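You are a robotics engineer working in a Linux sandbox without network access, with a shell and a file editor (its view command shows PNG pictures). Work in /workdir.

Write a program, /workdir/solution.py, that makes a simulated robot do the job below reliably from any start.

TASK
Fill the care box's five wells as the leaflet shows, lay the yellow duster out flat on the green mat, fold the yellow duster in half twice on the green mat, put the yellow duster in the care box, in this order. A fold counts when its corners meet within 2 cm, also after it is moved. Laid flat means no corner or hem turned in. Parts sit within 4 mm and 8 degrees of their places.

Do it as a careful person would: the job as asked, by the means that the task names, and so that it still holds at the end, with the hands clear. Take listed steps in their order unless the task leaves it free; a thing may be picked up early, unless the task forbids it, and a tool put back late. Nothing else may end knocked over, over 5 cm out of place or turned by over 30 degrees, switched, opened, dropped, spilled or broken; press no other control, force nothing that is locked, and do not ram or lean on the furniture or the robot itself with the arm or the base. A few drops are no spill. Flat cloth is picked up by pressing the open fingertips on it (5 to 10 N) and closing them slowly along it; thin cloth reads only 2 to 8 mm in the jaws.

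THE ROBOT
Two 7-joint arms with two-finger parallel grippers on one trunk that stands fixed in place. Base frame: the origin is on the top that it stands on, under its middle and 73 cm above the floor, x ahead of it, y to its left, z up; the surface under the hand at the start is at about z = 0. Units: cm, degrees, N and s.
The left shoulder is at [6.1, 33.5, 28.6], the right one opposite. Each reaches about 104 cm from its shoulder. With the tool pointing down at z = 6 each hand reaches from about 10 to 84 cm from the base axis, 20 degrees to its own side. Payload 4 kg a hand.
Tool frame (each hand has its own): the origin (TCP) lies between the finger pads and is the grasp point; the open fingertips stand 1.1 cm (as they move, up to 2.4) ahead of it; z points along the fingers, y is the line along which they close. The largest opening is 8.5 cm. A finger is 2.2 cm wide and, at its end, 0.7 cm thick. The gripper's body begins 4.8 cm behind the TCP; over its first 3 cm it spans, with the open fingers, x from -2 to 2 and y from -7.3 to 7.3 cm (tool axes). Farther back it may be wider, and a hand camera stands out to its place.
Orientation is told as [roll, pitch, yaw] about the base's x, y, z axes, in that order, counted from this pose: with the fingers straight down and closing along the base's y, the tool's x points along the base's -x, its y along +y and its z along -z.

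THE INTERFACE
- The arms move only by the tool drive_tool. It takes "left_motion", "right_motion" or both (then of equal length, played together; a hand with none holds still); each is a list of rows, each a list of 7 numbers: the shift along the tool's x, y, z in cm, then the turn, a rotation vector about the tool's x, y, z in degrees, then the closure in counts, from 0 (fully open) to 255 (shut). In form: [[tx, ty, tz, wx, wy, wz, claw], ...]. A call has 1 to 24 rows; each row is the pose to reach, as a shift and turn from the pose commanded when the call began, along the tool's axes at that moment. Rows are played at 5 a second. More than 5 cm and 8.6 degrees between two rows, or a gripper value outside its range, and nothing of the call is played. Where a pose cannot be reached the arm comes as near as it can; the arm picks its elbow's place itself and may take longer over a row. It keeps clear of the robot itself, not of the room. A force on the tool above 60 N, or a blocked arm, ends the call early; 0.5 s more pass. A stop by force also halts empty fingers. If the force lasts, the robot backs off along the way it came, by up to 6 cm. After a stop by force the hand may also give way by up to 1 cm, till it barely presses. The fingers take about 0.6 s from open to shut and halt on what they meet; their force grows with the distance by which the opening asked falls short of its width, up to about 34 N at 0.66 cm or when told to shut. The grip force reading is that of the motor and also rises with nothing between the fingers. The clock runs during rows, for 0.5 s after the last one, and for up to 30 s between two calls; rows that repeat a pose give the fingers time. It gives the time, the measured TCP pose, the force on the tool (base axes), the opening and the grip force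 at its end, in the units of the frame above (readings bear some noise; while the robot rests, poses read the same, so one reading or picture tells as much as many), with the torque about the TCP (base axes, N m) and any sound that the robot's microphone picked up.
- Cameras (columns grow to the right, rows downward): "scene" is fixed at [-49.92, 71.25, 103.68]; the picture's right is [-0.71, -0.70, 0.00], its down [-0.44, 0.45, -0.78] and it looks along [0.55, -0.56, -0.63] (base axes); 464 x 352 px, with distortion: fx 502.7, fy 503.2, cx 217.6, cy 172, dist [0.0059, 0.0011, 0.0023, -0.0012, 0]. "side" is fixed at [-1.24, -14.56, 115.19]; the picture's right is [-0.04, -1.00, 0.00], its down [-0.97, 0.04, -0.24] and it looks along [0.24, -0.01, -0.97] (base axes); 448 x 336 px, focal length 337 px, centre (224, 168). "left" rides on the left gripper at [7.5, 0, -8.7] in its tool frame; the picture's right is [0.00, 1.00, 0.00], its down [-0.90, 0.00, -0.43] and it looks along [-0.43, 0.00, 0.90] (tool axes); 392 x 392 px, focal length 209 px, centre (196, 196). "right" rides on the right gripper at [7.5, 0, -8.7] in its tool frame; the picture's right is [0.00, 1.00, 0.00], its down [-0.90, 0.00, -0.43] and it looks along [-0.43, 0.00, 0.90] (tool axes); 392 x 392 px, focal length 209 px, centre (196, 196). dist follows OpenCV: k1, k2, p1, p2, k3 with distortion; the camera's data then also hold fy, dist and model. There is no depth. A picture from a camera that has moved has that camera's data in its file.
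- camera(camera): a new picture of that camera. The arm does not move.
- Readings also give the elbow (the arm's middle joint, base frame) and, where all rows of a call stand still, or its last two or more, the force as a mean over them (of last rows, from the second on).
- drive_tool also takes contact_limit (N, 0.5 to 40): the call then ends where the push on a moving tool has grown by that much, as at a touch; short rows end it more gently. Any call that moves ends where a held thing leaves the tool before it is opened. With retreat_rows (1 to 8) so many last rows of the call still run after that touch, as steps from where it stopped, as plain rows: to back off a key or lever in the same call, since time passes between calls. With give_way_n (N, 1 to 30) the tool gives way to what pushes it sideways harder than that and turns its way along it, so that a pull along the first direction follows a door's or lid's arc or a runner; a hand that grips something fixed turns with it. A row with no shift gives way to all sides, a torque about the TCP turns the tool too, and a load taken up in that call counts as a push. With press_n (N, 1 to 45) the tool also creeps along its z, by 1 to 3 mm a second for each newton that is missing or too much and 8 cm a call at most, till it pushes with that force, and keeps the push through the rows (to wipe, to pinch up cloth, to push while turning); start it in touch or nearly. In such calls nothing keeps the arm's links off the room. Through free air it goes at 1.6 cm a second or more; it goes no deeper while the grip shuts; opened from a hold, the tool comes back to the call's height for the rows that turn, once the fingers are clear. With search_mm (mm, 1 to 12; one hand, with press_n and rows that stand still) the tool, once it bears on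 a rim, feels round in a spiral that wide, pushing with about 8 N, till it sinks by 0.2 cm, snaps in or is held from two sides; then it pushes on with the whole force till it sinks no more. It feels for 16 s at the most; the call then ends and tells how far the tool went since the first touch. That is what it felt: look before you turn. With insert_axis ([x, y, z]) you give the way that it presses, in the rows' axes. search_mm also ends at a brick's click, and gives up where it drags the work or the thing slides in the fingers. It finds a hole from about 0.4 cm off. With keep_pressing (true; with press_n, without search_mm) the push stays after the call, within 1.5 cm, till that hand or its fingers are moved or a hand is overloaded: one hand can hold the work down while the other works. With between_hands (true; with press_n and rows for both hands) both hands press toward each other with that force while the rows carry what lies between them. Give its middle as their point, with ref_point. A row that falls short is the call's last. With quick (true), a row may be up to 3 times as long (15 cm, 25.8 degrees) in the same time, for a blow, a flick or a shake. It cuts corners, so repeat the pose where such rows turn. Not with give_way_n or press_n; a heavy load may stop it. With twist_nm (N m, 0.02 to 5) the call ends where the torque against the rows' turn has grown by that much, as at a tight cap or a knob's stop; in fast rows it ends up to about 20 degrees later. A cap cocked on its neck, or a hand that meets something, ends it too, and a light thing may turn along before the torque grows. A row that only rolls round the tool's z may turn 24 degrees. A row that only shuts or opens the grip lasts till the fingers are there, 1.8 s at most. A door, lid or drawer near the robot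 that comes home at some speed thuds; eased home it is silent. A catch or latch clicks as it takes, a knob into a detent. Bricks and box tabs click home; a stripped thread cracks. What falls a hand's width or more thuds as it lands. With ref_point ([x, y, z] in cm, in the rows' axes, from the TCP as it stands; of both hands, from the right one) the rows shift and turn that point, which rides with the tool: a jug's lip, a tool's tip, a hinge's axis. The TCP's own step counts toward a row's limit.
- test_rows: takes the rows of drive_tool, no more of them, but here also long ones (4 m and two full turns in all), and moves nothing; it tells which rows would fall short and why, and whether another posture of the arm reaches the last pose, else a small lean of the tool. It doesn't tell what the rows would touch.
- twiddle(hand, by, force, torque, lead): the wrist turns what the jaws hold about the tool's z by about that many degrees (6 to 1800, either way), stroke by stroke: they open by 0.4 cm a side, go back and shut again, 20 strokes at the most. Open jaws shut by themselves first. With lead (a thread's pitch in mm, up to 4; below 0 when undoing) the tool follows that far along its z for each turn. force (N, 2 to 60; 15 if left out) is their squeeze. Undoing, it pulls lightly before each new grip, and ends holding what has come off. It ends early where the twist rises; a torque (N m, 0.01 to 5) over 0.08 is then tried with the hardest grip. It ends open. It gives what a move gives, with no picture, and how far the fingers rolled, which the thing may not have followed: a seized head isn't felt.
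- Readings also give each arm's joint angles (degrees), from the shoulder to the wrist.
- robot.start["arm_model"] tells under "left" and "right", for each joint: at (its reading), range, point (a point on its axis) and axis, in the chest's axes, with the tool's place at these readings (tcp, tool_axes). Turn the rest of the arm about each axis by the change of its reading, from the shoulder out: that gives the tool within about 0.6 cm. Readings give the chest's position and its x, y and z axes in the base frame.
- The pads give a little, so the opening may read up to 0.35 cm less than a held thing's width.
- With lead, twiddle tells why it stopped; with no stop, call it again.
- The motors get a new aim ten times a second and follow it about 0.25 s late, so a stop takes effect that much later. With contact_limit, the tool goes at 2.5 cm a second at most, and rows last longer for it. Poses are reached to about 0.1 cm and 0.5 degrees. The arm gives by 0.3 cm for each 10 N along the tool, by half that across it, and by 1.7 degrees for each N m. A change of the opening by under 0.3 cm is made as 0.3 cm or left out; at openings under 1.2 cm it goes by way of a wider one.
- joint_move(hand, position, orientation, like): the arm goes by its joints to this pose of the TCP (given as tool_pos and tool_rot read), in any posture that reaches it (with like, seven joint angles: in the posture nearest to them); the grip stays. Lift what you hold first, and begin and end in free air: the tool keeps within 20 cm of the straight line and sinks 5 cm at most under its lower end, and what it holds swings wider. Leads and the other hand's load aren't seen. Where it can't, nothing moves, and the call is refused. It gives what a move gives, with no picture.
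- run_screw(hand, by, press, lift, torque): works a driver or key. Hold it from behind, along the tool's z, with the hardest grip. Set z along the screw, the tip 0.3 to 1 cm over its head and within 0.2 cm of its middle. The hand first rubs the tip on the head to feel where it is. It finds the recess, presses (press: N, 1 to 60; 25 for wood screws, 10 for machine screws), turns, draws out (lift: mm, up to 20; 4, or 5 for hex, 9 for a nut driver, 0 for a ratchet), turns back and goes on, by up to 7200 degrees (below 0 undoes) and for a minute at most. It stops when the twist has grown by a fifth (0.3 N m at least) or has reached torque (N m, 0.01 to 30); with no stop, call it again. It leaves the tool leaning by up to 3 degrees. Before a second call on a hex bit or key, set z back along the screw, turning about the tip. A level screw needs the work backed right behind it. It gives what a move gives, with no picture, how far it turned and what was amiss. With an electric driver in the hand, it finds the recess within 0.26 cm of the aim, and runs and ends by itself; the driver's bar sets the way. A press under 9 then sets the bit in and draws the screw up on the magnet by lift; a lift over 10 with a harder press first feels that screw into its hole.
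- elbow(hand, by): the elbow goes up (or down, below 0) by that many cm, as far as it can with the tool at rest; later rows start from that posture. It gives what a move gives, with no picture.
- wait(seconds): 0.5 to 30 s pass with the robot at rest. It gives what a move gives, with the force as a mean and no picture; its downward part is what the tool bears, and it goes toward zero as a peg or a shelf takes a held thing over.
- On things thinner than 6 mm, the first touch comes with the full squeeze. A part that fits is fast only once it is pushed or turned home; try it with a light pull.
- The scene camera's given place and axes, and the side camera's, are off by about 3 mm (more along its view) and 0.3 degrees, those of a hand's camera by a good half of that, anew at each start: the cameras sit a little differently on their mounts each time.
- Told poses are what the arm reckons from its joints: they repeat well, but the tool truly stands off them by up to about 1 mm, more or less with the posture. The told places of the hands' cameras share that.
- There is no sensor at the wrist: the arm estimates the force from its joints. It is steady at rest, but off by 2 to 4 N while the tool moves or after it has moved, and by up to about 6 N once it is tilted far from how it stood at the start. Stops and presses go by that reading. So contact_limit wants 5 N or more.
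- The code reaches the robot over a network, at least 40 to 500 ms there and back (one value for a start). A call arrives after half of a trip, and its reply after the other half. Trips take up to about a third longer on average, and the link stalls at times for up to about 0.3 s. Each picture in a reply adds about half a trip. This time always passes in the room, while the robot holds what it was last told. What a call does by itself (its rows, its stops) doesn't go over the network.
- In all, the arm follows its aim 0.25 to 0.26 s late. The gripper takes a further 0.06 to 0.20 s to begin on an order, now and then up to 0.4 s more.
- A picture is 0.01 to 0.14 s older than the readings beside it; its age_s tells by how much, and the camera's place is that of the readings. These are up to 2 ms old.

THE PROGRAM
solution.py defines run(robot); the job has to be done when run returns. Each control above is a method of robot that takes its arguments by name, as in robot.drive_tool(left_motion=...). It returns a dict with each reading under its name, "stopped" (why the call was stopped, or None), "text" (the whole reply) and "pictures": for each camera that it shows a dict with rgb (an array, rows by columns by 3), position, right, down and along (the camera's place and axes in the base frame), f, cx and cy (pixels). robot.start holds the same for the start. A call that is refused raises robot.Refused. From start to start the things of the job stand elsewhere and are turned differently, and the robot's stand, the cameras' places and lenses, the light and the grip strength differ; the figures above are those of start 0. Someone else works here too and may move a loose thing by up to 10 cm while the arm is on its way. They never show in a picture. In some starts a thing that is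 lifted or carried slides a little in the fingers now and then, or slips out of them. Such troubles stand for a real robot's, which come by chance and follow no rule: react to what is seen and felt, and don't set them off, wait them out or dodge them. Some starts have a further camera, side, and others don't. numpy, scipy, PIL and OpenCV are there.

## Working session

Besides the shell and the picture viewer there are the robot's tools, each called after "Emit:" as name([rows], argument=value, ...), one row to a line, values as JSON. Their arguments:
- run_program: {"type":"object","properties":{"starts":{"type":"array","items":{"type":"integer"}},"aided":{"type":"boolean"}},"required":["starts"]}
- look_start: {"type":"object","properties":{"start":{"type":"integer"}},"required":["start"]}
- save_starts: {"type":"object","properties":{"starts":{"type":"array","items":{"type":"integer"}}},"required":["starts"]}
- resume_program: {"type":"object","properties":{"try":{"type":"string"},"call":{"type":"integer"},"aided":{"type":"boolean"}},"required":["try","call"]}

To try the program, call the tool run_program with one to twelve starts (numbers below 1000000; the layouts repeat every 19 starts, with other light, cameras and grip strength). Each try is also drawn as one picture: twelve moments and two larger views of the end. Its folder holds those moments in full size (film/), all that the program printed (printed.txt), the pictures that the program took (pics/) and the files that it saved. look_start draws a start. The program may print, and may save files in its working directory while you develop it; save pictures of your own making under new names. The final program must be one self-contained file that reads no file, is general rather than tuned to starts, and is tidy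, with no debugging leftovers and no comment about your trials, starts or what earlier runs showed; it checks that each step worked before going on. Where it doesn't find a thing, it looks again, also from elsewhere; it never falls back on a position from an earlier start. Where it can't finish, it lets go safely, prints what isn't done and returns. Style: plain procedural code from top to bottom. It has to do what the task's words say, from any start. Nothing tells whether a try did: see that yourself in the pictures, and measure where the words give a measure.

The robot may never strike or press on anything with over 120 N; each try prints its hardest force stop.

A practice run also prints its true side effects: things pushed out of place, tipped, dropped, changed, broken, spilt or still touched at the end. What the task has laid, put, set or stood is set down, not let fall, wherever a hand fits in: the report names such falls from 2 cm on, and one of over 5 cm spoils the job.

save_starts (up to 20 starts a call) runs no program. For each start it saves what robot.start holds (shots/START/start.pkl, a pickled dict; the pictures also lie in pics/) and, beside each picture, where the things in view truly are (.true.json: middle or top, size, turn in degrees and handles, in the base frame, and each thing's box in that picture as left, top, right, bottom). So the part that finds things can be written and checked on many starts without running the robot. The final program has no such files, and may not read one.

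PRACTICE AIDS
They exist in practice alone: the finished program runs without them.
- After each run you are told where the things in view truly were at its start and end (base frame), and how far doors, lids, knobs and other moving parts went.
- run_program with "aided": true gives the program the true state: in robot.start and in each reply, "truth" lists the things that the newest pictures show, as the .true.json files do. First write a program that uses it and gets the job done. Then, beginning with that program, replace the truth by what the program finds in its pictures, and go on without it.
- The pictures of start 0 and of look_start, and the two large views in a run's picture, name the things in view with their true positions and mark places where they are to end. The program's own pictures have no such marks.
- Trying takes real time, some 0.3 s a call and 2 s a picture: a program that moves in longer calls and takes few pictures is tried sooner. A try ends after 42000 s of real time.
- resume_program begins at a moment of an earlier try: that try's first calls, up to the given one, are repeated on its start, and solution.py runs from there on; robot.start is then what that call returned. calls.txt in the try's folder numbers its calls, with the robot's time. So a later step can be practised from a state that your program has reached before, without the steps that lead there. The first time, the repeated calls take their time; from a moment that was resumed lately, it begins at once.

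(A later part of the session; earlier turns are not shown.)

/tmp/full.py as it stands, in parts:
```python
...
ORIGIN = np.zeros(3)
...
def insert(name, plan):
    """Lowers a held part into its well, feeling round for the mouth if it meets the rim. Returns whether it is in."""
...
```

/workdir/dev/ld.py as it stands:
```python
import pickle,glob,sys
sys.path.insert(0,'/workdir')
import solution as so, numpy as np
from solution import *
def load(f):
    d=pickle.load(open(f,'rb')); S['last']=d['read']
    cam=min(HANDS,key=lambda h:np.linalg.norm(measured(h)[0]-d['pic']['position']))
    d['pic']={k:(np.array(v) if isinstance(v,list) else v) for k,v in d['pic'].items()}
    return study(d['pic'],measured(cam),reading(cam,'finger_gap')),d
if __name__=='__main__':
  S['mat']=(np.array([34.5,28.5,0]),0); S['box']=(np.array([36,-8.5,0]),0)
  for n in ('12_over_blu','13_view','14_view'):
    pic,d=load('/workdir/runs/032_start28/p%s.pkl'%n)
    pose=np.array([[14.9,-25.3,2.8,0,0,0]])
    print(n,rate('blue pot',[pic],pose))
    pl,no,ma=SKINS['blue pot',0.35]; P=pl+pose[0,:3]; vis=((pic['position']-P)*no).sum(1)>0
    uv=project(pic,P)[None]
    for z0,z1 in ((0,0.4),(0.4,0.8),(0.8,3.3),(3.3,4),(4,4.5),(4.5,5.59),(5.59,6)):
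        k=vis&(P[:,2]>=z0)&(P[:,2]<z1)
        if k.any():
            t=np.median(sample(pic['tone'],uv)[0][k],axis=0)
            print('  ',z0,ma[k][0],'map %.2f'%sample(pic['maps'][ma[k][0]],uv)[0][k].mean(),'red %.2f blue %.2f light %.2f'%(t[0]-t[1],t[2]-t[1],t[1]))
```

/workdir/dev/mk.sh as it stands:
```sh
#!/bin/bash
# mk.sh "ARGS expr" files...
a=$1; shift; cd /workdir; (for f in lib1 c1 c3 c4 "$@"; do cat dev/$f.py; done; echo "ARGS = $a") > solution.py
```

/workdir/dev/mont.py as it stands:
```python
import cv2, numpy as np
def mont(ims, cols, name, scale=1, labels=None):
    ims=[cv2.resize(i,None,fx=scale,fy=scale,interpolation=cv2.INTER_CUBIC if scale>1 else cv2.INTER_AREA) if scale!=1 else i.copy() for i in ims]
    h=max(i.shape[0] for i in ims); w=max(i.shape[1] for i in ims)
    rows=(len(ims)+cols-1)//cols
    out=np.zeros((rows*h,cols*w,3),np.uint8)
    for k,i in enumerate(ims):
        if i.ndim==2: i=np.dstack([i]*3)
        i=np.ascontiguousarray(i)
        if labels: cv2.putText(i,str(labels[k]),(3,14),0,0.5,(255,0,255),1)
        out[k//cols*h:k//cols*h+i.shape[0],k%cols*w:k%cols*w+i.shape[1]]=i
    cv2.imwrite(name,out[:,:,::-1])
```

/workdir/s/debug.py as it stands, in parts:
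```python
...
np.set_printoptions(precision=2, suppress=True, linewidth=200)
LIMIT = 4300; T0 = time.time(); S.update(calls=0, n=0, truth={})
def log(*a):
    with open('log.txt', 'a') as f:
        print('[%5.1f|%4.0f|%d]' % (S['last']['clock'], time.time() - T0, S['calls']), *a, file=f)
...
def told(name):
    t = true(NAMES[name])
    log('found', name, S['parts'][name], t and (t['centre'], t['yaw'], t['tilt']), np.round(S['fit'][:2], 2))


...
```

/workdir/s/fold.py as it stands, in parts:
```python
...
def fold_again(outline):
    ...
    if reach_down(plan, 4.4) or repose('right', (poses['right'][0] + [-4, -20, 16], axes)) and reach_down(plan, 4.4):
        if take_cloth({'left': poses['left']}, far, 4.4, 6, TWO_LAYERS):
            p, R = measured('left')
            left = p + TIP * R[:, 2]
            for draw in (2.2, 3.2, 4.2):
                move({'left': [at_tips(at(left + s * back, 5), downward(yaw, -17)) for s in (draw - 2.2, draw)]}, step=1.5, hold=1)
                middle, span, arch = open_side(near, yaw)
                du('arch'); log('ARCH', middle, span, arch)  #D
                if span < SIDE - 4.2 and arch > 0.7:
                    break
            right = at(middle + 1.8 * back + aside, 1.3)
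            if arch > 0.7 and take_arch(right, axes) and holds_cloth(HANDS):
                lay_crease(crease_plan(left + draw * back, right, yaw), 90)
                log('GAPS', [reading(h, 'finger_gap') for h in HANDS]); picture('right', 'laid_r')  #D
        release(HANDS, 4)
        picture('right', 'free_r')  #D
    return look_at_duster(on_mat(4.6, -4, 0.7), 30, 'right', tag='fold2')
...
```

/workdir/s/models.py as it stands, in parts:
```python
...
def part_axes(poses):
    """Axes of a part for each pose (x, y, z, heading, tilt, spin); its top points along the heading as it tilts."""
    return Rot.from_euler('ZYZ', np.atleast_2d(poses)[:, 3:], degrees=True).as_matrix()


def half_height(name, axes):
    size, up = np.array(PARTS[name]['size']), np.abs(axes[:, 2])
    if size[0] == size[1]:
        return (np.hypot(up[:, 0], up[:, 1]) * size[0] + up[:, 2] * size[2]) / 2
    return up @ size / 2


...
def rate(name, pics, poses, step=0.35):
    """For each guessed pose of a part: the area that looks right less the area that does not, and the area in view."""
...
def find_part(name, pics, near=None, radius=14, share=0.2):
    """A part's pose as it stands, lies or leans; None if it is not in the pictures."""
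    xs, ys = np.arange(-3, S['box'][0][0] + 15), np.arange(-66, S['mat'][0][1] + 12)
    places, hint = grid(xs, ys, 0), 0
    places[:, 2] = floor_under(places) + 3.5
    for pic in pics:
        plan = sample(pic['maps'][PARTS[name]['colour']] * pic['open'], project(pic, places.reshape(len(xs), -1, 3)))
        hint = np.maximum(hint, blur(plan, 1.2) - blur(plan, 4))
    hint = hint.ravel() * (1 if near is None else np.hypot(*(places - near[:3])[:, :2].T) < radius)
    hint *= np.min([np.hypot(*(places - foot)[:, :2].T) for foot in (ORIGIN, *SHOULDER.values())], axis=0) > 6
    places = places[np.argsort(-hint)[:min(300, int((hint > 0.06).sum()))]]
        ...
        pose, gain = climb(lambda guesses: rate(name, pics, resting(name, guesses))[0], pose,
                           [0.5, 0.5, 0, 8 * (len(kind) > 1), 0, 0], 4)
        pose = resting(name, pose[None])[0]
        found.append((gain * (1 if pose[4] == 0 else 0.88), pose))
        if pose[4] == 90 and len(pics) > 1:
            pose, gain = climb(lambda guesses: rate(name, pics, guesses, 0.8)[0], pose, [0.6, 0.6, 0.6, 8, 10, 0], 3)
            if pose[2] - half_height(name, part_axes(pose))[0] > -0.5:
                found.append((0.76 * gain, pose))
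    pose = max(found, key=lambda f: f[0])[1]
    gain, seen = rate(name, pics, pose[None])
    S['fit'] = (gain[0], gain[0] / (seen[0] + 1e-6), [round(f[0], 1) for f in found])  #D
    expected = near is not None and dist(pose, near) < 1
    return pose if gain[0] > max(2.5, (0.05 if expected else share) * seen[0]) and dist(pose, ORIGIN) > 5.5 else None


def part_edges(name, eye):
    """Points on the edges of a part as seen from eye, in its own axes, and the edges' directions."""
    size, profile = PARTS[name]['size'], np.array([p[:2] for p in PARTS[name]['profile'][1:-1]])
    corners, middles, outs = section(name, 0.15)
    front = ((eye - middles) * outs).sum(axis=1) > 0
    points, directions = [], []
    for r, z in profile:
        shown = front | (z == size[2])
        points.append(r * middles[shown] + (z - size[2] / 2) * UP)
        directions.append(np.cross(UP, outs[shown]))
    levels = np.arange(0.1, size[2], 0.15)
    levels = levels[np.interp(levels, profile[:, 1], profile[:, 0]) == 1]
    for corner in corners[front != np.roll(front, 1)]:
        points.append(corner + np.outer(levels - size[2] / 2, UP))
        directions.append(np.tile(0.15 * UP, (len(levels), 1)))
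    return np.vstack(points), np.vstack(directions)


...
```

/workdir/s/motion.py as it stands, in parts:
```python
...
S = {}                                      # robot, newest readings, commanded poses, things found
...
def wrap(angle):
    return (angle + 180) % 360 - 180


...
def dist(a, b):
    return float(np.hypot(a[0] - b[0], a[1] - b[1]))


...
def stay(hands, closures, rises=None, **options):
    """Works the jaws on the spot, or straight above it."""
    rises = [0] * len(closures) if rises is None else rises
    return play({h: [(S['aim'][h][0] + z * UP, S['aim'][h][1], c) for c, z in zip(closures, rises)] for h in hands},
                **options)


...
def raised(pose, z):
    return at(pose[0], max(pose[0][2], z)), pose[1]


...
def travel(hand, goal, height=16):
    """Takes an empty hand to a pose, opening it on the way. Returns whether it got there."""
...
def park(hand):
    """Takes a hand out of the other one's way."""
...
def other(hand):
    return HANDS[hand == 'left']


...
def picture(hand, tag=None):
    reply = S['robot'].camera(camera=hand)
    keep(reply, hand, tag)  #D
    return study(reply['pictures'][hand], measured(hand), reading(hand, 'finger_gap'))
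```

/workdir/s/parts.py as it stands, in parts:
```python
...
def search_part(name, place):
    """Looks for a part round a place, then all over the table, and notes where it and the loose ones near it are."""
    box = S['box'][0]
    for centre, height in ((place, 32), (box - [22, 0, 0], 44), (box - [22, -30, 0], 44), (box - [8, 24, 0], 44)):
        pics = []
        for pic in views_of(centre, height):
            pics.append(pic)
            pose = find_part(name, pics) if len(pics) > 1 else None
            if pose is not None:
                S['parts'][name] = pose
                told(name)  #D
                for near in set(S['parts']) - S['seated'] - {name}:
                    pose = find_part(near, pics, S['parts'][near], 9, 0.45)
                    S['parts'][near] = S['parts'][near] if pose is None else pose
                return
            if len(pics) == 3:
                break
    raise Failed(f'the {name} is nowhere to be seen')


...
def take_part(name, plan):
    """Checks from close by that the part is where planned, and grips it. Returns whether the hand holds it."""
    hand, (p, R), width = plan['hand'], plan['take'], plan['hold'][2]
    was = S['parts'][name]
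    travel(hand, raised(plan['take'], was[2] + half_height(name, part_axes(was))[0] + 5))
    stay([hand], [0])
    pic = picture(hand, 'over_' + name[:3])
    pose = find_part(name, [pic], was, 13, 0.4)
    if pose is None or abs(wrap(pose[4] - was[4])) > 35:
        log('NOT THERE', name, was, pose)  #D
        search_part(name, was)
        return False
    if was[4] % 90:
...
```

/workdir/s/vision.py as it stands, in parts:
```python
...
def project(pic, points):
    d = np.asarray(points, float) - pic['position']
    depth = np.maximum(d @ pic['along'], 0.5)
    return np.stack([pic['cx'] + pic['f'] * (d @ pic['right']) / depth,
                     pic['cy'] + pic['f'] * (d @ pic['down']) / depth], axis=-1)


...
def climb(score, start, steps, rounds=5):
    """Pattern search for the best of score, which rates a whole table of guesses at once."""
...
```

```bash
cd /workdir && cat dev/t31.py; grep -n "ARCH\|GAPS\|RESULT" runs/044_start47/log.txt runs/044_start38/log.txt runs/044_start44/log.txt | tail -40; python3 dev/t31.py '044_start47+044_start38+044_start44' arch,down_r,ridge_r 5 1.5 110,100,310,300
```

```text
import sys,glob,pickle,cv2; sys.path.insert(0,'dev')
from mont import mont
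fs=[f for d in sys.argv[1].split('+') for f in sorted(glob.glob('runs/'+d+'*/p[0-9]*.pkl')) if any(t in f.split('/')[-1] for t in sys.argv[2].split(','))]
x0,y0,x1,y1=map(int,sys.argv[5].split(','))
mont([cv2.resize(pickle.load(open(f,'rb'))['pic']['rgb'][y0:y1,x0:x1].copy(),None,fx=float(sys.argv[4]),fy=float(sys.argv[4]),interpolation=cv2.INTER_CUBIC) for f in fs],int(sys.argv[3]),'v/a.png',1,labels=[f.split('start')[1][:2]+' '+f.split('/')[-1][:-4] for f in fs])
runs/044_start47/log.txt:227:[903.8|5811|561] RESULT fold1 [31.0, 31.1, 31.2, 31.7, 43.3, 45.1]
runs/044_start47/log.txt:232:[934.1|5944|576] RESULT flat
runs/044_start47/log.txt:237:[940.8|5964|586] RESULT fold1 [31.0, 31.3, 31.4, 31.6, 44.2, 44.5]
runs/044_start47/log.txt:242:[974.4|6108|601] RESULT flat
runs/044_start47/log.txt:247:[981.2|6127|611] RESULT fold1 [31.0, 31.3, 31.6, 31.7, 43.9, 44.8]
runs/044_start47/log.txt:252:[1013.9|6264|626] RESULT flat
runs/044_start47/log.txt:257:[1020.5|6284|636] RESULT fold1 [31.3, 31.5, 31.7, 31.7, 43.9, 45.2]
runs/044_start47/log.txt:262:[1048.0|6387|651] RESULT flat
runs/044_start47/log.txt:267:[1054.6|6405|661] RESULT fold1 [31.3, 31.4, 31.4, 31.6, 44.3, 44.5]
runs/044_start47/log.txt:272:[1082.1|6516|676] RESULT flat
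runs/044_start47/log.txt:277:[1088.8|6533|686] RESULT fold1 [31.0, 31.1, 31.3, 31.6, 44.0, 44.3]
runs/044_start47/log.txt:282:[1118.2|6652|701] RESULT flat
runs/044_start47/log.txt:287:[1124.9|6671|711] RESULT fold1 [31.1, 31.2, 31.6, 31.8, 44.0, 44.8]
runs/044_start47/log.txt:296:[1173.9|6886|736] RESULT flat
runs/044_start47/log.txt:301:[1180.5|6905|746] RESULT fold1 [30.6, 31.2, 31.2, 31.6, 43.1, 44.9]
runs/044_start47/log.txt:306:[1212.0|7048|761] RESULT flat
runs/044_start47/log.txt:311:[1219.2|7069|771] RESULT fold1 [31.2, 31.5, 31.6, 31.7, 44.2, 44.8]
runs/044_start47/log.txt:316:[1251.2|7213|786] RESULT flat
runs/044_start47/log.txt:321:[1257.8|7233|796] RESULT fold1 [31.1, 31.3, 31.6, 31.8, 43.9, 44.9]
runs/044_start47/log.txt:330:[1303.7|7432|821] RESULT flat
runs/044_start47/log.txt:339:[1339.5|7703|834] RESULT fold1 [2.9, 4.5, 28.7, 31.2, 31.4, 34.0]
runs/044_start47/log.txt:343:[1363.4|7898|842] ARCH [38.  26.1  0. ] 28.400000000000404
runs/044_start47/log.txt:345:[1365.2|7921|844] ARCH [38.9  26.05  0.  ] 27.600000000000392
runs/044_start47/log.txt:347:[1367.1|7944|846] ARCH [39.7 26.   0. ] 27.40000000000039
runs/044_start47/log.txt:348:[1373.4|8019|850] GAPS [0.26, 0.26]
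runs/044_start47/log.txt:352:[1379.9|8119|853] GAPS [0.26, 0.26]
runs/044_start47/log.txt:356:[1398.8|8198|866] RESULT fold2 [1.7, 2.8, 10.1, 11.8, 12.8, 14.5]
runs/044_start38/log.txt:68:[305.1|3759|141] RESULT flat
runs/044_start38/log.txt:77:[330.4|4008|154] RESULT fold1 [0.6, 2.7, 30.2, 30.3, 31.4, 31.5]
runs/044_start38/log.txt:81:[347.0|4169|162] ARCH [40.98  5.12  0.  ] 26.500000000000377
runs/044_start38/log.txt:82:[366.1|4561|166] GAPS [0.29, 0.36]
runs/044_start38/log.txt:86:[372.8|4685|169] GAPS [0.29, 0.29]
runs/044_start38/log.txt:90:[396.9|4769|179] RESULT fold2 [3.7, 4.1, 6.5, 6.9, 8.9, 12.8]
runs/044_start44/log.txt:49:[275.3|3178|114] RESULT flat
runs/044_start44/log.txt:58:[305.0|3509|127] RESULT fold1 [0.4, 0.5, 31.4, 31.4, 31.6, 31.6]
runs/044_start44/log.txt:62:[327.4|3840|135] ARCH [38.49 11.04  0.  ] 26.00000000000037
runs/044_start44/log.txt:63:[333.6|3973|139] GAPS [0.53, 0.45]
runs/044_start44/log.txt:67:[341.1|4146|142] GAPS [0.53, 0.45]
runs/044_start44/log.txt:70:[357.9|4234|150] RESULT fold2 [0.6, 0.9, 1.0, 1.3, 1.4, 2.1]
runs/044_start44/log.txt:77:[377.1|4470|162] RESULT stow [0.4, 0.4, 0.8, 1.0, 1.0, 1.3]
```

View /workdir/v/a.png

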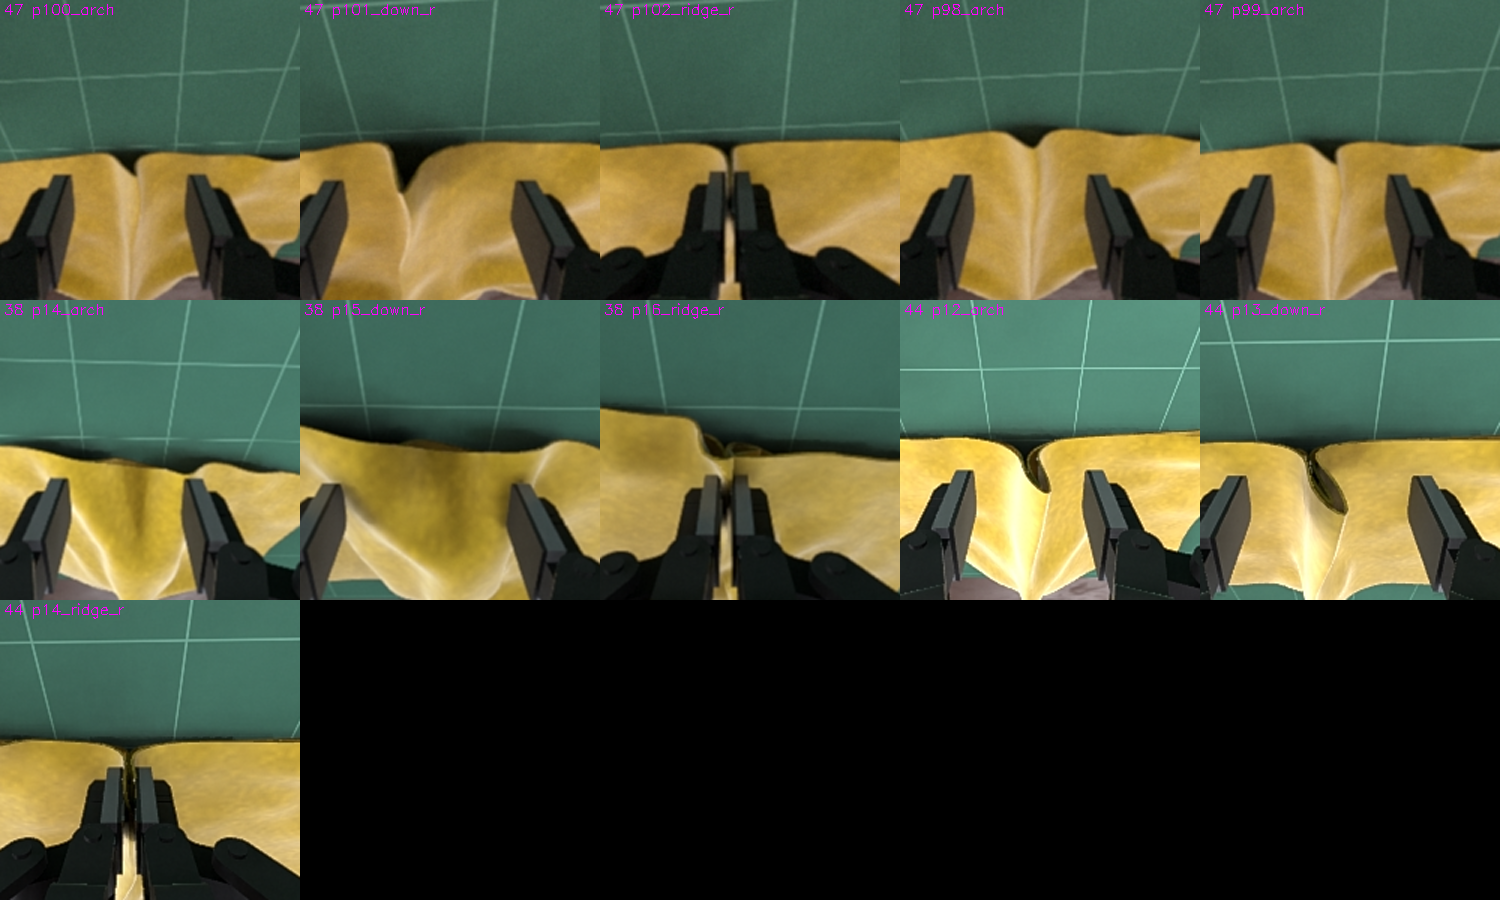

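```bash
cd /workdir && sed -i 's/arch > 0.7/arch > 1/g' s/fold.py && sed -n 1,200p dev/e14.py; cat dev/mock4.py dev/mock8.py; sed -n 25,75p s/parts.py | head -5; grep -n "def best_put" -A75 s/parts.py | sed -n 20,66p
```

```text
import sys; sys.path.insert(0,'/workdir/dev')
from ld import *
bad=0;n=0
for d in sorted(glob.glob('/workdir/runs/032_*')):
    fs=sorted(glob.glob(d+'/p[0-9]*.pkl'),key=lambda f:int(f.split('/')[-1][1:].split('_')[0]))
    T={}; first=[]; views=[]
    for f in fs:
        tag=f.split('/')[-1].split('_',1)[1][:-4]
        if tag=='heap': break
        pic,D=load(f)
        for t in D['truth'] or []: T[t['name']+(' top' if 'top' in t else '')]=t
        if 'green mat top' in T and 'care box' in T: S['mat']=(at(T['green mat top']['top'],0),0); S['box']=(at(T['care box']['centre'],0),0)
        def chk(name,pose):
            global bad,n
            t=T[NAMES[name]]; n+=1
            if pose is None or dist(pose,t['centre'])>0.7: bad+=1; print(f[14:],name,pose,t['centre'],t['tilt'],S['fit'])
        if tag in('first','survey'):
            first.append(pic)
            if len(first)==4:
                for name in PARTS: chk(name,find_part(name,first))
        if tag.startswith('over'):
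            name=[k for k in PARTS if k[:3]==tag[5:]][0]; t=T[NAMES[name]]
            chk(name,find_part(name,[pic],np.array([*t['centre'],0,0,0]),13,0.4))
        views=views+[pic] if tag=='view' else []
        if len(views)==2 and d[-2:] in('28','32'): chk('blue pot',find_part('blue pot',views))
print(bad,n)
S['parts']={'blue pot':np.array([4.5,-25.6,1.7,-28,90,0]),'cork':np.array([13,-24,3.5,20,0,0])}; S['mat']=(np.array([39.5,18.5,0]),0); S['box']=(np.array([41,-18.5,0]),0)
for a in (-28,152,62):
    S['parts']['blue pot'][3]=a
    for sp,ne in ((2.2,.3),(1,-.4)): print(a,[(p['hand'],p['goal'],round(p['cost']),p['tilt']) for p in plan_moves('blue pot',3,sp,ne)[:4]])
# folds and stow on ideal outlines
exec(open('/workdir/dev/mock3.py').read().split("if __name__=='__main__':\n    os.makedirs('/tmp/m3'")[0])
os.makedirs('/tmp/m3',exist_ok=True); os.chdir('/tmp/m3'); os.system('rm -f log.txt')
seen=set()
for n in range(19):
    r=setup(n)
    if tuple(S['mat'][0]) in seen: continue
    seen.add(tuple(S['mat'][0])); log('====',n,S['mat'][0]); S.update(trail=0,gap1=3)
    r.cloth=frame(on_mat(4.6,-3),0,15.6,31.2,.4,.25); o=fold_once(frame(on_mat(0,0),4,31,31,0,.25))['outline']
    r.cloth=frame(on_mat(4.6,-10),0,15.6,15.6,.4,.25); o=fold_again(o)['outline']
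    r.cloth=frame(in_box([3.1,0,0]),0,15.6,15.6,1.4,.25); stow(o)
# fold_once plan availability over layouts and cloth offsets
exec(open('/workdir/dev/mock3.py').read().split("if __name__=='__main__':\n    os.makedirs('/tmp/m3'")[0])
os.makedirs('/tmp/m3',exist_ok=True); os.chdir('/tmp/m3'); os.system('rm -f log.txt')
seen=set()
for n in range(19):
    r=setup(n)
    if tuple(S['mat'][0]) in seen: continue
    seen.add(tuple(S['mat'][0])); out=[]
    for dx,dy,a in ((0,0,0),(-5,5,0),(5,5,0),(-5,-5,0),(5,-5,0),(0,0,8),(0,0,-8)):
        far_left, near_left, near_right, far_right = corners(frame(on_mat(dx,dy),a,31,31,0,.25))
        left,right=(far_left+near_left)/2,(far_right+near_right)/2
        inward, closing = 2 * unit(right - left), heading(left - right) - 90
        spots = {'left': (on_cloth(left + inward), closing, 5), 'right': (on_cloth(right - inward), closing, 5)}
        end = on_mat(max(11, NEAREST + 34 - S['mat'][0][0]), -3)
        places = lay_way(end, 0, 14.6, 28)
        pl=list(lay_plans(spots, places, wrap(-closing), 0.2, 6))
        if pl: out.append('%d'%pl[0]['cost'])
        else:
            start = np.mean([spot[0] for spot in spots.values()], axis=0)
            keys=[lift_keys(start, places[0], wrap(-closing), .2)[-1],(places[-1],wrap(-closing),.2)]
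            out.append('none'+str([len(pinch_choices(h,s,start,keys,obstacles())) for h,s in spots.items()]))
    print(n,S['mat'][0],out)
    return centre + np.asarray(points, float) @ turn(UP, yaw).T


def well_mouth(index):
    return in_box([WELL_ROW, (*WELLS, SLOT)[index][0], WELL_TOP])
116-            cost += raising[round(heading(A[:, 2]) / 15) % 24] if goal == 'lie' else 6 * askance
117-            p = foot + half_height(name, A[None])[0] * UP - R @ offset
118-            if cost < best[0]:
119-                best = min(best, (cost + hand_cost(hand, p, R, width + 0.9, points, 0.1), (p, R)), key=lambda b: b[0])
120-    return best
121-
122-
123-def plan_moves(name, index, spare, need):
124-    """Ways to bring a part into its well, or a step nearer to that by way of the mat; the best first."""
125-    pose, points = S['parts'][name], obstacles(name)
126-    A, upright = part_axes(pose)[0], stands(name, pose)
127-    goals = {index: 0, 'stand': 30} if upright else {'stand': 0, 'lie': 60}
128-    raising = None if upright else raising_costs(name, points)
129-    plans = []
130-    for tilt in (0, 10, -10, 20, -20, 30, -30, 40, -40, 50, -50, 60):
131-        if upright and len(plans) > 5 and 0.7 * abs(tilt) > sorted(plan['cost'] for plan in plans)[2]:
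132-            break
133-        for hand in HANDS:
134-            takes = [(hand_cost(hand, p, R, min(width + spare, 8.5), points, need), p, R, width)
135-                     for p, R, width in grips(name, pose, tilt)]
136-            for cost, p, R, width in sorted(takes, key=lambda take: take[0])[:2 if len(takes) > 6 else 6]:
137-                hold = ((pose[:3] - p) @ R, R.T @ A, width)
138-                for goal, detour in goals.items() if cost < np.inf else ():
139-                    more, put = best_put(hand, name, hold, goal, points, raising)
140-                    if more < np.inf:
141-                        plans.append(dict(cost=cost + more + detour + 0.2 * abs(tilt), hand=hand, tilt=tilt, goal=goal,
142-                                          take=(p, R), put=put, hold=hold, gap=min(width + spare, 8.5)))
143-                    if more < 20 and cost < 20:
144-                        break
145-    return sorted(plans, key=lambda plan: plan['cost'])
146-
147-
148-def carry_way(name, plan, lead):
149-    """Waypoints for the loaded hand, as low as is clear of everything; lead is the arm's way to the part."""
150-    hand, (offset, relative, width) = plan['hand'], plan['hold']
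151-    points = obstacles(name)
152-    tree, load = spatial.cKDTree(points), body(name, offset, relative)[::3]
153-    choices = sorted(((rise, bow) for rise in np.arange(2.5, 15, 1.25) for bow in (0, 6, -6, 12, -12, 20, -20)),
154-                     key=lambda c: c[0] + 0.2 * abs(c[1]))
155-    refusals = 0
156-    for rise, bow in choices:
157-        z = max(plan['take'][0][2], plan['put'][0][2]) + rise
158-        ends = raised(plan['take'], z), raised(plan['put'], z)
159-        for p, R in route(hand, *ends, bow, 24)[::-1]:
160-            carried = p + load @ R.T
161-            if (carried[:, 2].min() < 1.5 or tree.query(carried, distance_upper_bound=1.3)[0].min() < 1.3
162-                    or slack(hand, p, R) < -1 or clearance(p, R, width, points) < 0.8):
```

```bash
cd /workdir && cat mk.sh; ./mk.sh vision places models parts cloth fold main; timeout 500 python3 dev/mock3.py '044_*' heap 2>&1 | tail -20; grep -h "GRIPS" /tmp/m3/log.txt
```

```text
#!/bin/bash
cd /workdir; (cat s/motion.py s/debug.py; for f in "$@"; do cat s/$f.py; done) > solution.py
python3 dev/lint.py solution.py
38 heap True 0.3/22 | 39 heap True 0.4/24 | 40 heap True 0.4/23 | 41 heap True 0.4/23 | 42 heap True 0.5/25 | 43 heap True 0.5/24 | 44 heap True 0.3/23 | 45 heap True 0.3/23 | 47 heap True 0.4/24 | 48 heap True 0.5/26 | 51 heap True 0.4/25 | 55 heap True 0.3/23 | [ 18.5|   1|6] GRIPS [25.46 39.51  0.45] cost 18 spin 18 (-18, -16)
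[ 18.5|   1|21] GRIPS [33.44 49.18  0.15] cost 3 spin -99 (99, 0)
[ 18.7|   2|36] GRIPS [23.04 59.73  0.15] cost 4 spin 43 (-43, 0)
[ 18.7|   2|51] GRIPS [19.16 55.4   0.3 ] cost 9 spin 3 (-3, -8)
[ 19.1|   3|66] GRIPS [33.11 68.93  0.15] cost 2 spin -105 (105, 0)
[ 19.1|   4|81] GRIPS [24.15 68.82  0.15] cost 4 spin 35 (-35, 0)
[ 18.5|   4|96] GRIPS [16.77 46.08  0.73] cost 34 spin 11 (-11, -32)
[ 18.5|   5|111] GRIPS [19.58 50.2   0.6 ] cost 26 spin 29 (-29, -24)
[ 18.9|   6|126] GRIPS [15.42 62.59  0.15] cost 4 spin 38 (-38, 0)
[ 19.1|   6|141] GRIPS [36.2  74.55  0.15] cost 3 spin -133 (133, 0)
[ 18.5|   7|156] GRIPS [27.34 58.25  0.15] cost 3 spin -116 (116, 0)
[ 18.5|   8|171] GRIPS [17.42 50.4   0.6 ] cost 26 spin 18 (-18, -24)
```

```bash
cd /workdir && sed -n 70,110p dev/mock2.py; sed -i "s/S.update(trail=0,gap1=3)/S.update(trail=0)/" dev/mock4.py; timeout 500 python3 dev/mock4.py 2>&1 | tail -20; grep -v "duster" /tmp/m3/log.txt | cut -c1-170 | head -70
```

```text
            if len(P)>2: cv2.fillConvexPoly(im,cv2.convexHull(((project(pic,P)-.5)*16).astype(np.int32)),col,cv2.LINE_8,4)
        draw(frame(s.mat,0,42,42,.2),(70,125,100))
        draw(np.vstack([frame(s.box,0,28,25,z) for z in (0,3.6)]),(225,190,145))
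        draw(frame(s.box+[WELL_ROW,0,0],0,6.2,23.4,3),(100,75,70))
        for a,r in WELLS: draw(ring(s.box+[WELL_ROW,a,0],r,3,40),(50,38,30))
        draw(frame(s.box+[WELL_ROW,SLOT[0],0],0,*SLOT[1:],3),(50,38,30))
        for y,c in ((-18,(70,150,120)),(-20.5,(60,90,160))): draw(s.box+[20,y,14]+ring(ORIGIN,1.2,0)[:,[2,0,1]],c)
        if hasattr(s,'cloth'): draw(s.cloth,(215,175,40))
        P=np.vstack([m+s.skin[k][0]@A.T for k,(m,A) in s.parts.items()]); C=np.vstack([s.col[k] for k in s.parts])
        ok=~((np.abs(P-s.box-[WELL_ROW,0,0])<[3,12,3]).all(1)); P,C=P[ok],C[ok]
        d=(P-pic['position'])@pic['along']; o=np.argsort(-d); o=o[d[o]>2]; uv=np.floor(project(pic,P[o])).astype(int); ok=((uv>=0)&(uv<391)).all(1); o=o[ok]; uv=uv[ok]
        front=np.vstack([s.skin[k][1]@A.T for k,(m,A) in s.parts.items()])[~((np.abs(np.vstack([m+s.skin[k][0]@A.T for k,(m,A) in s.parts.items()])-s.box-[WELL_ROW,0,0])<[3,12,3]).all(1))]
        f=(front[o]*(pic['position']-P[o])).sum(1)>0; o=o[f]; uv=uv[f]
        lay=np.zeros_like(im); lay[uv[:,1],uv[:,0]]=C[o]; full=cv2.morphologyEx(lay,cv2.MORPH_CLOSE,np.ones((3,3))); lay=np.where(lay.any(2,keepdims=True),lay,full)
        pic['rgb']=cv2.GaussianBlur(np.where(lay.any(2,keepdims=True),lay,im),(0,0),.6)
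        return dict(pictures={camera:pic},truth=s.truth(),stopped=None)
if __name__=='__main__':
    n=int(sys.argv[1]); d=f'/tmp/mock/start{n}'; os.system(f'rm -rf {d}; mkdir -p {d}'); os.chdir(d)
    r=Mock(n,int(sys.argv[2])); t0=time.time(); begin(r); fill_wells(); print(n,'done',round(r.t),'cpu',round(time.time()-t0),{k:(m-r.box).round(1).tolist() for k,(m,A) in r.parts.items()})
ROOM -2.96342151464087 70.30000000000037
ROOM -1.3396458101680606 72.40000000000039
ROOM -1.3396458101680606 75.30000000000042
ROOM -0.8655427518632584 77.40000000000045
ROOM -0.7638720568908548 79.10000000000046
ROOM -1.3951089241011667 80.60000000000048
ROOM -1.3951089241011667 83.50000000000051
ROOM -0.9197078771223319 85.60000000000053
ROOM -0.8198398829419835 87.30000000000055
ROOM -1.4515706942177635 88.80000000000057
ROOM -1.4515706942177635 91.7000000000006
ROOM -0.9847682793441086 93.80000000000062
ROOM -0.8866002771850594 95.50000000000064
ROOM -1.506942988862689 97.00000000000065
ROOM -1.506942988862689 99.90000000000069
ROOM -1.048796797040155 102.00000000000071
ROOM -1.5698452814838975 103.70000000000073
ROOM -1.710488823466414 105.70000000000074
ROOM -1.8476232865618591 107.70000000000076
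ROOM -3.550796270360422 111.7000000000008
[ 18.5|   0|6] ==== 0 [39.5  8.5  0. ]
[ 18.5|   0|6] GRIPS [38.46 21.96  0.35] [40.34 -4.97  0.35] cost 8 spin -4 (94, 0) (94, 0)
[ 36.5|   0|11] pinched [0.2, 0.2] [0.2, 0.2] gap 4.6 F 10
[ 57.0|   1|19] area 486 sides, cuts [31.2 15.6 31.2 15.6] [0.3 0.2 0.3 0.3]
[ 57.0|   1|19] GRIPS [50.3   5.75  0.73] [37.3   5.5   5.38] cost 0 spin -0 (0, -12) (-180, -20)
[ 77.4|   1|25] pinched [0.2] [0.2] gap 4.4 F 6
[ 85.6|   1|29] pinched [0.2] [0.2] gap 4.7 F 8
[ 93.8|   1|33] pinched [0.2] [0.2] gap 5.0 F 8
[102.0|   1|37] pinched [0.2] [0.2] gap 5.3 F 8
[103.7|   1|39] ARCH [35.2 -1.4  0. ] 15.400000000000219 1.1
[109.4|   1|43] GAPS [0.2, 0.2]
[122.9|   1|51] area 236 sides, cuts [15.4 15.4 15.4 15.4] [0.3 0.3 0.3 0.2]
[122.9|   1|51] GRIPS [44.   -8.25  0.85] cost 0 spin 0 (0, 0)
[132.3|   1|57] pinched [0.2] [0.2] gap 3.1 F 8
[137.0|   1|62] area 255 sides, cuts [16. 16. 16. 16.] [0.3 0.4 0.4 0.3]
[ 18.5|   1|68] ==== 1 [39.5 13.5  0. ]
[ 18.5|   1|68] GRIPS [38.46 26.96  0.35] [40.34  0.03  0.35] cost 7 spin -4 (94, 0) (94, 0)
[ 36.5|   1|73] pinched [0.2, 0.2] [0.2, 0.2] gap 4.6 F 10
[ 57.0|   2|81] area 486 sides, cuts [31.2 15.6 31.2 15.6] [0.3 0.2 0.3 0.3]
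[ 57.0|   2|81] GRIPS [50.3  10.75  0.73] [37.3  10.5   5.38] cost 0 spin -0 (0, -12) (-180, -20)
[ 77.4|   2|87] pinched [0.2] [0.2] gap 4.4 F 6
[ 85.6|   2|91] pinched [0.2] [0.2] gap 4.7 F 8
[ 93.8|   2|95] pinched [0.2] [0.2] gap 5.0 F 8
[102.0|   2|99] pinched [0.2] [0.2] gap 5.3 F 8
[103.7|   2|101] ARCH [35.2  3.6  0. ] 15.400000000000219 1.1
[109.4|   2|105] GAPS [0.2, 0.2]
[122.7|   2|113] area 236 sides, cuts [15.4 15.4 15.4 15.4] [0.3 0.3 0.3 0.2]
[122.7|   2|113] GRIPS [44.   -3.25  0.85] cost 0 spin 0 (0, 0)
[132.1|   2|119] pinched [0.2] [0.2] gap 3.1 F 8
[136.8|   2|124] area 255 sides, cuts [16. 16. 16. 16.] [0.3 0.4 0.4 0.3]
[ 18.7|   2|130] ==== 2 [39.5 23.5  0. ]
[ 18.7|   2|130] GRIPS [38.46 36.96  0.35] [40.34 10.03  0.35] cost 5 spin -4 (94, 0) (94, 0)
[ 36.7|   3|135] pinched [0.2, 0.2] [0.2, 0.2] gap 4.6 F 10
[ 57.2|   3|143] area 486 sides, cuts [31.2 15.6 31.2 15.6] [0.3 0.2 0.2 0.3]
[ 57.2|   3|143] GRIPS [50.3  20.75  0.73] [37.3  20.5   5.38] cost 0 spin -0 (0, -12) (-180, -20)
[ 77.6|   3|149] pinched [0.2] [0.2] gap 4.4 F 6
[ 85.8|   3|153] pinched [0.2] [0.2] gap 4.7 F 8
[ 94.0|   3|157] pinched [0.2] [0.2] gap 5.0 F 8
[102.2|   3|161] pinched [0.2] [0.2] gap 5.3 F 8
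[103.9|   3|163] ARCH [35.2 13.6  0. ] 15.400000000000219 1.1
[109.6|   3|167] GAPS [0.2, 0.2]
[122.3|   3|175] area 236 sides, cuts [15.4 15.4 15.4 15.4] [0.3 0.3 0.3 0.2]
[122.3|   3|175] GRIPS [44.    6.75  0.85] cost 0 spin 0 (0, 0)
[131.7|   3|181] pinched [0.2] [0.2] gap 3.1 F 8
[136.4|   3|186] area 255 sides, cuts [16. 16. 16. 16.] [0.3 0.4 0.4 0.3]
[ 19.1|   3|198] ==== 4 [39.5 33.5  0. ]
[ 19.1|   4|198] GRIPS [38.46 46.96  0.35] [40.34 20.03  0.35] cost 5 spin -4 (94, 0) (94, 0)
[ 37.5|   4|203] pinched [0.2, 0.2] [0.2, 0.2] gap 4.6 F 10
[ 58.0|   4|211] area 486 sides, cuts [31.2 15.6 31.2 15.6] [0.3 0.2 0.3 0.3]
[ 58.0|   4|211] GRIPS [50.3  30.75  0.73] [37.3  30.5   5.38] cost 0 spin -0 (0, -12) (-180, -20)
[ 78.4|   4|217] pinched [0.2] [0.2] gap 4.4 F 6
[ 86.6|   4|221] pinched [0.2] [0.2] gap 4.7 F 8
[ 94.8|   4|225] pinched [0.2] [0.2] gap 5.0 F 8
[103.0|   4|229] pinched [0.2] [0.2] gap 5.3 F 8
[104.7|   4|231] ARCH [35.2 23.6  0. ] 15.400000000000219 1.1
[110.4|   4|235] GAPS [0.2, 0.2]
[122.9|   4|243] area 233 sides, cuts [15.5 15.2 15.3 15.2] [0.3 0.2 0.2 0.2]
[122.9|   4|243] GRIPS [44.1  16.75  0.85] cost 0 spin 0 (0, 0)
[132.5|   4|249] pinched [0.2] [0.2] gap 3.1 F 8
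[137.2|   4|254] area 255 sides, cuts [16. 16. 16. 16.] [0.3 0.4 0.4 0.3]
[ 18.9|   5|284] ==== 9 [34.5 28.5  0. ]
[ 18.9|   5|284] GRIPS [33.46 41.96  0.35] [35.34 15.03  0.35] cost 5 spin -4 (94, 0) (94, 0)
[ 36.9|   5|289] pinched [0.2, 0.2] [0.2, 0.2] gap 4.6 F 10
[ 57.0|   5|297] area 480 sides, cuts [31.2 15.4 31.2 15.4] [0.3 0.2 0.3 0.3]
[ 57.0|   5|297] GRIPS [45.2  25.75  0.73] [32.4  25.5   5.38] cost 0 spin 0 (0, -12) (180, -20)
[ 77.4|   5|303] pinched [0.2] [0.2] gap 4.4 F 6
[ 85.6|   5|307] pinched [0.2] [0.2] gap 4.7 F 8
[ 93.8|   5|311] pinched [0.2] [0.2] gap 5.0 F 8
[102.0|   5|315] pinched [0.2] [0.2] gap 5.3 F 8
[103.7|   5|317] ARCH [30.3 18.6  0. ] 15.400000000000219 1.0
```

```bash
cd /workdir && timeout 550 python3 dev/e14.py 2>&1 | tail -20
```

```text
032_start22/p05_survey.pkl jar None [27.3, -42.5, 2.4] 0 (np.float64(11.948452988463576), np.float64(0.18781708214457074), [11.9, 5.6, 8.0, 8.0])
032_start22/p05_survey.pkl bottle None [14.6, -27.8, 5.3] 0 (np.float64(7.0442789840718785), np.float64(0.17334473908994777), [7.0, -3.6, -7.8, -7.8])
032_start26/p05_survey.pkl cork [ 54.75 -12.88   4.3   69.     0.     0.  ] [36.1, -39.4, 3.5] 0 (np.float64(65.58189966791754), np.float64(0.7337756445756268), [65.6, 60.9, 58.0, 53.4, 51.0])
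032_start26/p17_over_cor.pkl cork None [36.1, -39.4, 3.5] 0 (np.float64(26.31315467138515), np.float64(0.798040579264567), [26.3, 0.0, 8.3, 4.0])
032_start26/p20_over_cor.pkl cork [ 39.25 -45.75   3.5  111.     0.     0.  ] [36.1, -39.4, 3.5] 0 (np.float64(413.2099934853554), np.float64(0.4724301290797626), [413.2, 177.0, 73.4])
032_start28/p12_over_blu.pkl blue pot None [14.9, -25.3, 2.8] 0 (np.float64(11.267489108183526), np.float64(0.32139843645411653), [6.2, -1.2, 9.9, -1.0])
032_start32/p05_survey.pkl cork [50.38 -8.19  3.5  59.    0.    0.  ] [17.7, -23.7, 3.5] 0 (np.float64(53.54072562951164), np.float64(0.6778849127596814), [53.5, 51.1, 48.4, 51.2, 49.3])
7 130
-28 []
-28 []
152 []
152 [('left', 'stand', 60, 60), ('left', 'stand', 74, -40), ('left', 'lie', 135, -40), ('left', 'lie', 157, 60)]
62 []
62 [('left', 'lie', 102, 60), ('left', 'lie', 108, -40)]
```

```bash
cd /workdir && sed -i "s/xs, ys = np.arange(-3, S\['box'\]\[0\]\[0\] + 15)/xs, ys = np.arange(-3, S['box'][0][0] + 10)/" s/models.py && cat dev/ld.py; grep -n "blue" runs/032_start28/log.txt | head -20 | cut -c1-200; cat > dev/e15.py <<'E'
import sys; sys.path.insert(0,'/workdir/dev')
from ld import *
pic,D=load('/workdir/runs/032_start28/p12_over_blu.pkl')
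m=pic['maps']
im=np.hstack([pic['rgb']]+[np.dstack([(m[k]*255).astype(np.uint8)]*3) for k in ('blue','white')])
cv2.imwrite('/workdir/v/a.png',cv2.resize(im,None,fx=1.3,fy=1.3)[...,::-1])
uv=project(pic,np.array([14.9,-25.3,5.6])); print(uv, pic['rgb'][int(uv[1]),int(uv[0])])
E
python3 dev/e15.py
```

```text
import pickle,glob,sys
sys.path.insert(0,'/workdir')
import solution as so, numpy as np
from solution import *
def load(f):
    d=pickle.load(open(f,'rb')); S['last']=d['read']
    cam=min(HANDS,key=lambda h:np.linalg.norm(measured(h)[0]-d['pic']['position']))
    d['pic']={k:(np.array(v) if isinstance(v,list) else v) for k,v in d['pic'].items()}
    return study(d['pic'],measured(cam),reading(cam,'finger_gap')),d
if __name__=='__main__':
  S['mat']=(np.array([34.5,28.5,0]),0); S['box']=(np.array([36,-8.5,0]),0)
  for n in ('12_over_blu','13_view','14_view'):
    pic,d=load('/workdir/runs/032_start28/p%s.pkl'%n)
    pose=np.array([[14.9,-25.3,2.8,0,0,0]])
    print(n,rate('blue pot',[pic],pose))
    pl,no,ma=SKINS['blue pot',0.35]; P=pl+pose[0,:3]; vis=((pic['position']-P)*no).sum(1)>0
    uv=project(pic,P)[None]
    for z0,z1 in ((0,0.4),(0.4,0.8),(0.8,3.3),(3.3,4),(4,4.5),(4.5,5.59),(5.59,6)):
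        k=vis&(P[:,2]>=z0)&(P[:,2]<z1)
        if k.any():
            t=np.median(sample(pic['tone'],uv)[0][k],axis=0)
            print('  ',z0,ma[k][0],'map %.2f'%sample(pic['maps'][ma[k][0]],uv)[0][k].mean(),'red %.2f blue %.2f light %.2f'%(t[0]-t[1],t[2]-t[1],t[1]))
6:[ 26.6|  75|12] found blue pot [ 14.81 -25.5    2.8    0.     0.     0.  ] ([14.9, -25.3, 2.8], 19.0, 0) [48.85  0.69]
42:[147.2| 434|90] PLAN blue pot right 3 cost 49 tilt -40 w 3.4 [ 14.81 -24.73   5.76] 90 -60 False True [ 14.47 -19.13  12.81]
43:[152.5| 445|94] NOT THERE blue pot [ 14.81 -25.5    2.8    0.     0.     0.  ] None
44:[167.4| 484|102] found blue pot [ -0.35   3.74   4.4  323.    72.5    0.  ] ([14.9, -25.3, 2.8], 19.0, 0) [40.44  0.9 ]
45:[181.2| 518|110] found blue pot [-1.01 -0.99  8.15 17.   60.    0.  ] ([14.9, -25.3, 2.8], 19.0, 0) [54.69  0.87]
46:[181.2| 519|110] FAILED no hand can take the blue pot where it is
[197.35 173.66] [219 227 239]
```

View /workdir/v/a.png

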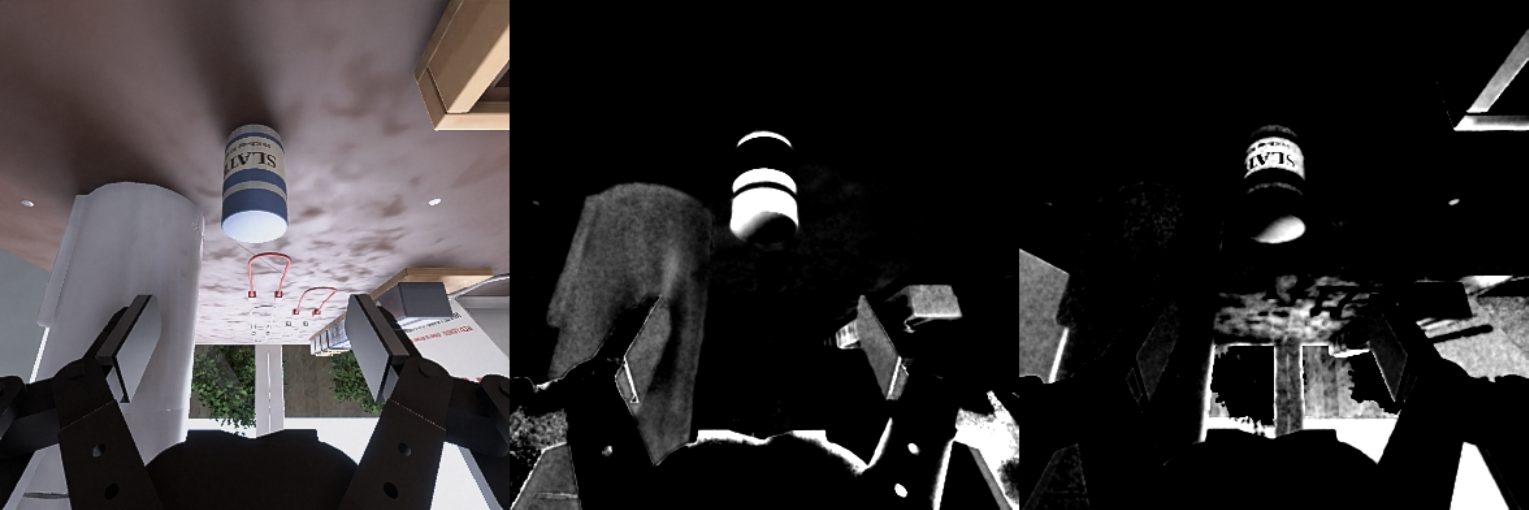

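```bash
cd /workdir && python3 - <<'E'
s=open('s/models.py').read()
old=s[s.index("    pose = max(found, key=lambda f: f[0])[1]"):s.index("def part_edges")]
new='''    expected = [near is not None and dist(pose, near) < 1 and abs(wrap(pose[4] - near[4])) < 35 for _, pose in found]
    best = int(np.argmax([gain * (1 + agrees) for (gain, _), agrees in zip(found, expected)]))
    pose = found[best][1]
    gain, seen = rate(name, pics, pose[None])
    S['fit'] = (gain[0], gain[0] / (seen[0] + 1e-6), [round(f[0], 1) for f in found])  #D
    return pose if gain[0] > max(2.5, (0.05 if expected[best] else share) * seen[0]) and dist(pose, ORIGIN) > 5.5 else None


'''
s=s.replace(old,new); open('s/models.py','w').write(s)
E
sed -i 's/LIMIT = 4300/LIMIT = 7500/' s/debug.py; ./mk.sh vision places models parts cloth fold main; timeout 550 python3 dev/e14.py 2>&1 | tail -20
```

```text
032_start22/p05_survey.pkl jar None [27.3, -42.5, 2.4] 0 (np.float64(11.948452988463576), np.float64(0.18781708214457074), [11.9, 5.6, 8.0, 8.0])
032_start22/p05_survey.pkl bottle None [14.6, -27.8, 5.3] 0 (np.float64(7.0442789840718785), np.float64(0.17334473908994777), [7.0, -3.6, -7.9, -7.9])
032_start26/p17_over_cor.pkl cork None [36.1, -39.4, 3.5] 0 (np.float64(26.31315467138515), np.float64(0.798040579264567), [26.3, 0.0, 8.3, 4.0])
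032_start26/p20_over_cor.pkl cork [ 39.25 -45.75   3.5  111.     0.     0.  ] [36.1, -39.4, 3.5] 0 (np.float64(413.2099934853554), np.float64(0.4724301290797626), [413.2, 177.0, 73.4])
032_start28/p12_over_blu.pkl blue pot None [14.9, -25.3, 2.8] 0 (np.float64(11.267489108183526), np.float64(0.32139843645411653), [6.2, -1.2, 9.9, -1.0])
032_start32/p16_over_blu.pkl blue pot None [4.5, -25.6, 1.7] 90 (np.float64(8.335403421771886), np.float64(0.11370644762330887), [0.0, 0.0, 7.3, -8.5])
6 130
-28 []
-28 []
152 []
152 [('left', 'stand', 60, 60), ('left', 'stand', 74, -40), ('left', 'lie', 135, -40), ('left', 'lie', 157, 60)]
62 []
62 [('left', 'lie', 102, 60), ('left', 'lie', 108, -40)]
```

```bash
cd /workdir && (for n in 2 9; do timeout 280 python3 dev/mock2.py $n 1 2>&1 | tail -4; done)
```

```text
slip jar [23.5 -5.3  2.4] [-0.3  1.  -0. ]
2 done 285 cpu 7 {'jar': [-10.1, 4.0, 3.2], 'bottle': [-10.2, 9.3, 6.1], 'green pot': [-10.2, -1.2, 3.6], 'blue pot': [-10.2, -5.8, 3.6], 'cork': [-10.1, -9.8, 4.3]}
slip bottle [  8.  -17.7   1.8] [-0.8 -0.6  0. ]
9 done 275 cpu 8 {'jar': [-10.1, 4.0, 3.2], 'bottle': [-10.1, 9.2, 6.1], 'green pot': [-10.1, -1.2, 3.6], 'blue pot': [-10.2, -5.7, 3.6], 'cork': [-10.1, -9.8, 4.3]}
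```

```bash
cd /workdir && python3 - <<'E'
s=open('s/models.py').read()
old=s[s.index("    expected = [near is not None"):s.index("def part_edges")]
new='''    pose = max(found, key=lambda f: f[0])[1]
    gain, seen = rate(name, pics, pose[None])
    S['fit'] = (gain[0], gain[0] / (seen[0] + 1e-6), [round(f[0], 1) for f in found])  #D
    expected = near is not None and dist(pose, near) < 1
    return pose if gain[0] > max(2.5, (0.05 if expected else share) * seen[0]) and dist(pose, ORIGIN) > 5.5 else None


'''
s=s.replace(old,new); open('s/models.py','w').write(s)
s=open('s/parts.py').read()
old=s[s.index("    travel(hand, raised(plan['take'], was[2]"):s.index("    S['parts'][name] = pose\n    told(name)  #D\n    p, R, spanned")]
new='''    above = raised(plan['take'], was[2] + half_height(name, part_axes(was))[0] + 5)
    travel(hand, above)
    stay([hand], [0])
    pic = picture(hand, 'over_' + name[:3])
    pose = find_part(name, [pic], was, 13, 0.4)
    if pose is None or abs(wrap(pose[4] - was[4])) > 35:
        log('NOT THERE', name, was, pose)  #D
        search_part(name, was)
        pose = S['parts'][name]
        if dist(pose, was) > 0.9 or abs(wrap(pose[4] - was[4])) > 35:
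            return False
        park(other(hand))
        travel(hand, above)
    elif was[4] % 90:
        pose = climb(lambda guesses: rate(name, [pic], guesses)[0], was, [0.4, 0.4, 0, 5, 0, 0], 3)[0]
'''
s=s.replace(old,new); open('s/parts.py','w').write(s)
E
./mk.sh vision places models parts cloth fold main; timeout 280 python3 dev/mock2.py 5 1 2>&1 | tail -3; mkdir -p bak/s_045b; cp s/*.py bak/s_045b/; ls runs | tail -3
```

```text
slip blue pot [ 13.9 -16.3   1.7] [0.9 0.3 0. ]
5 done 245 cpu 6 {'jar': [-10.2, 4.0, 3.2], 'bottle': [-10.1, 9.2, 6.1], 'green pot': [-10.2, -1.3, 3.6], 'blue pot': [-10.1, -5.7, 3.6], 'cork': [-10.1, -9.8, 4.3]}
044_start48
044_start51
044_start55
```

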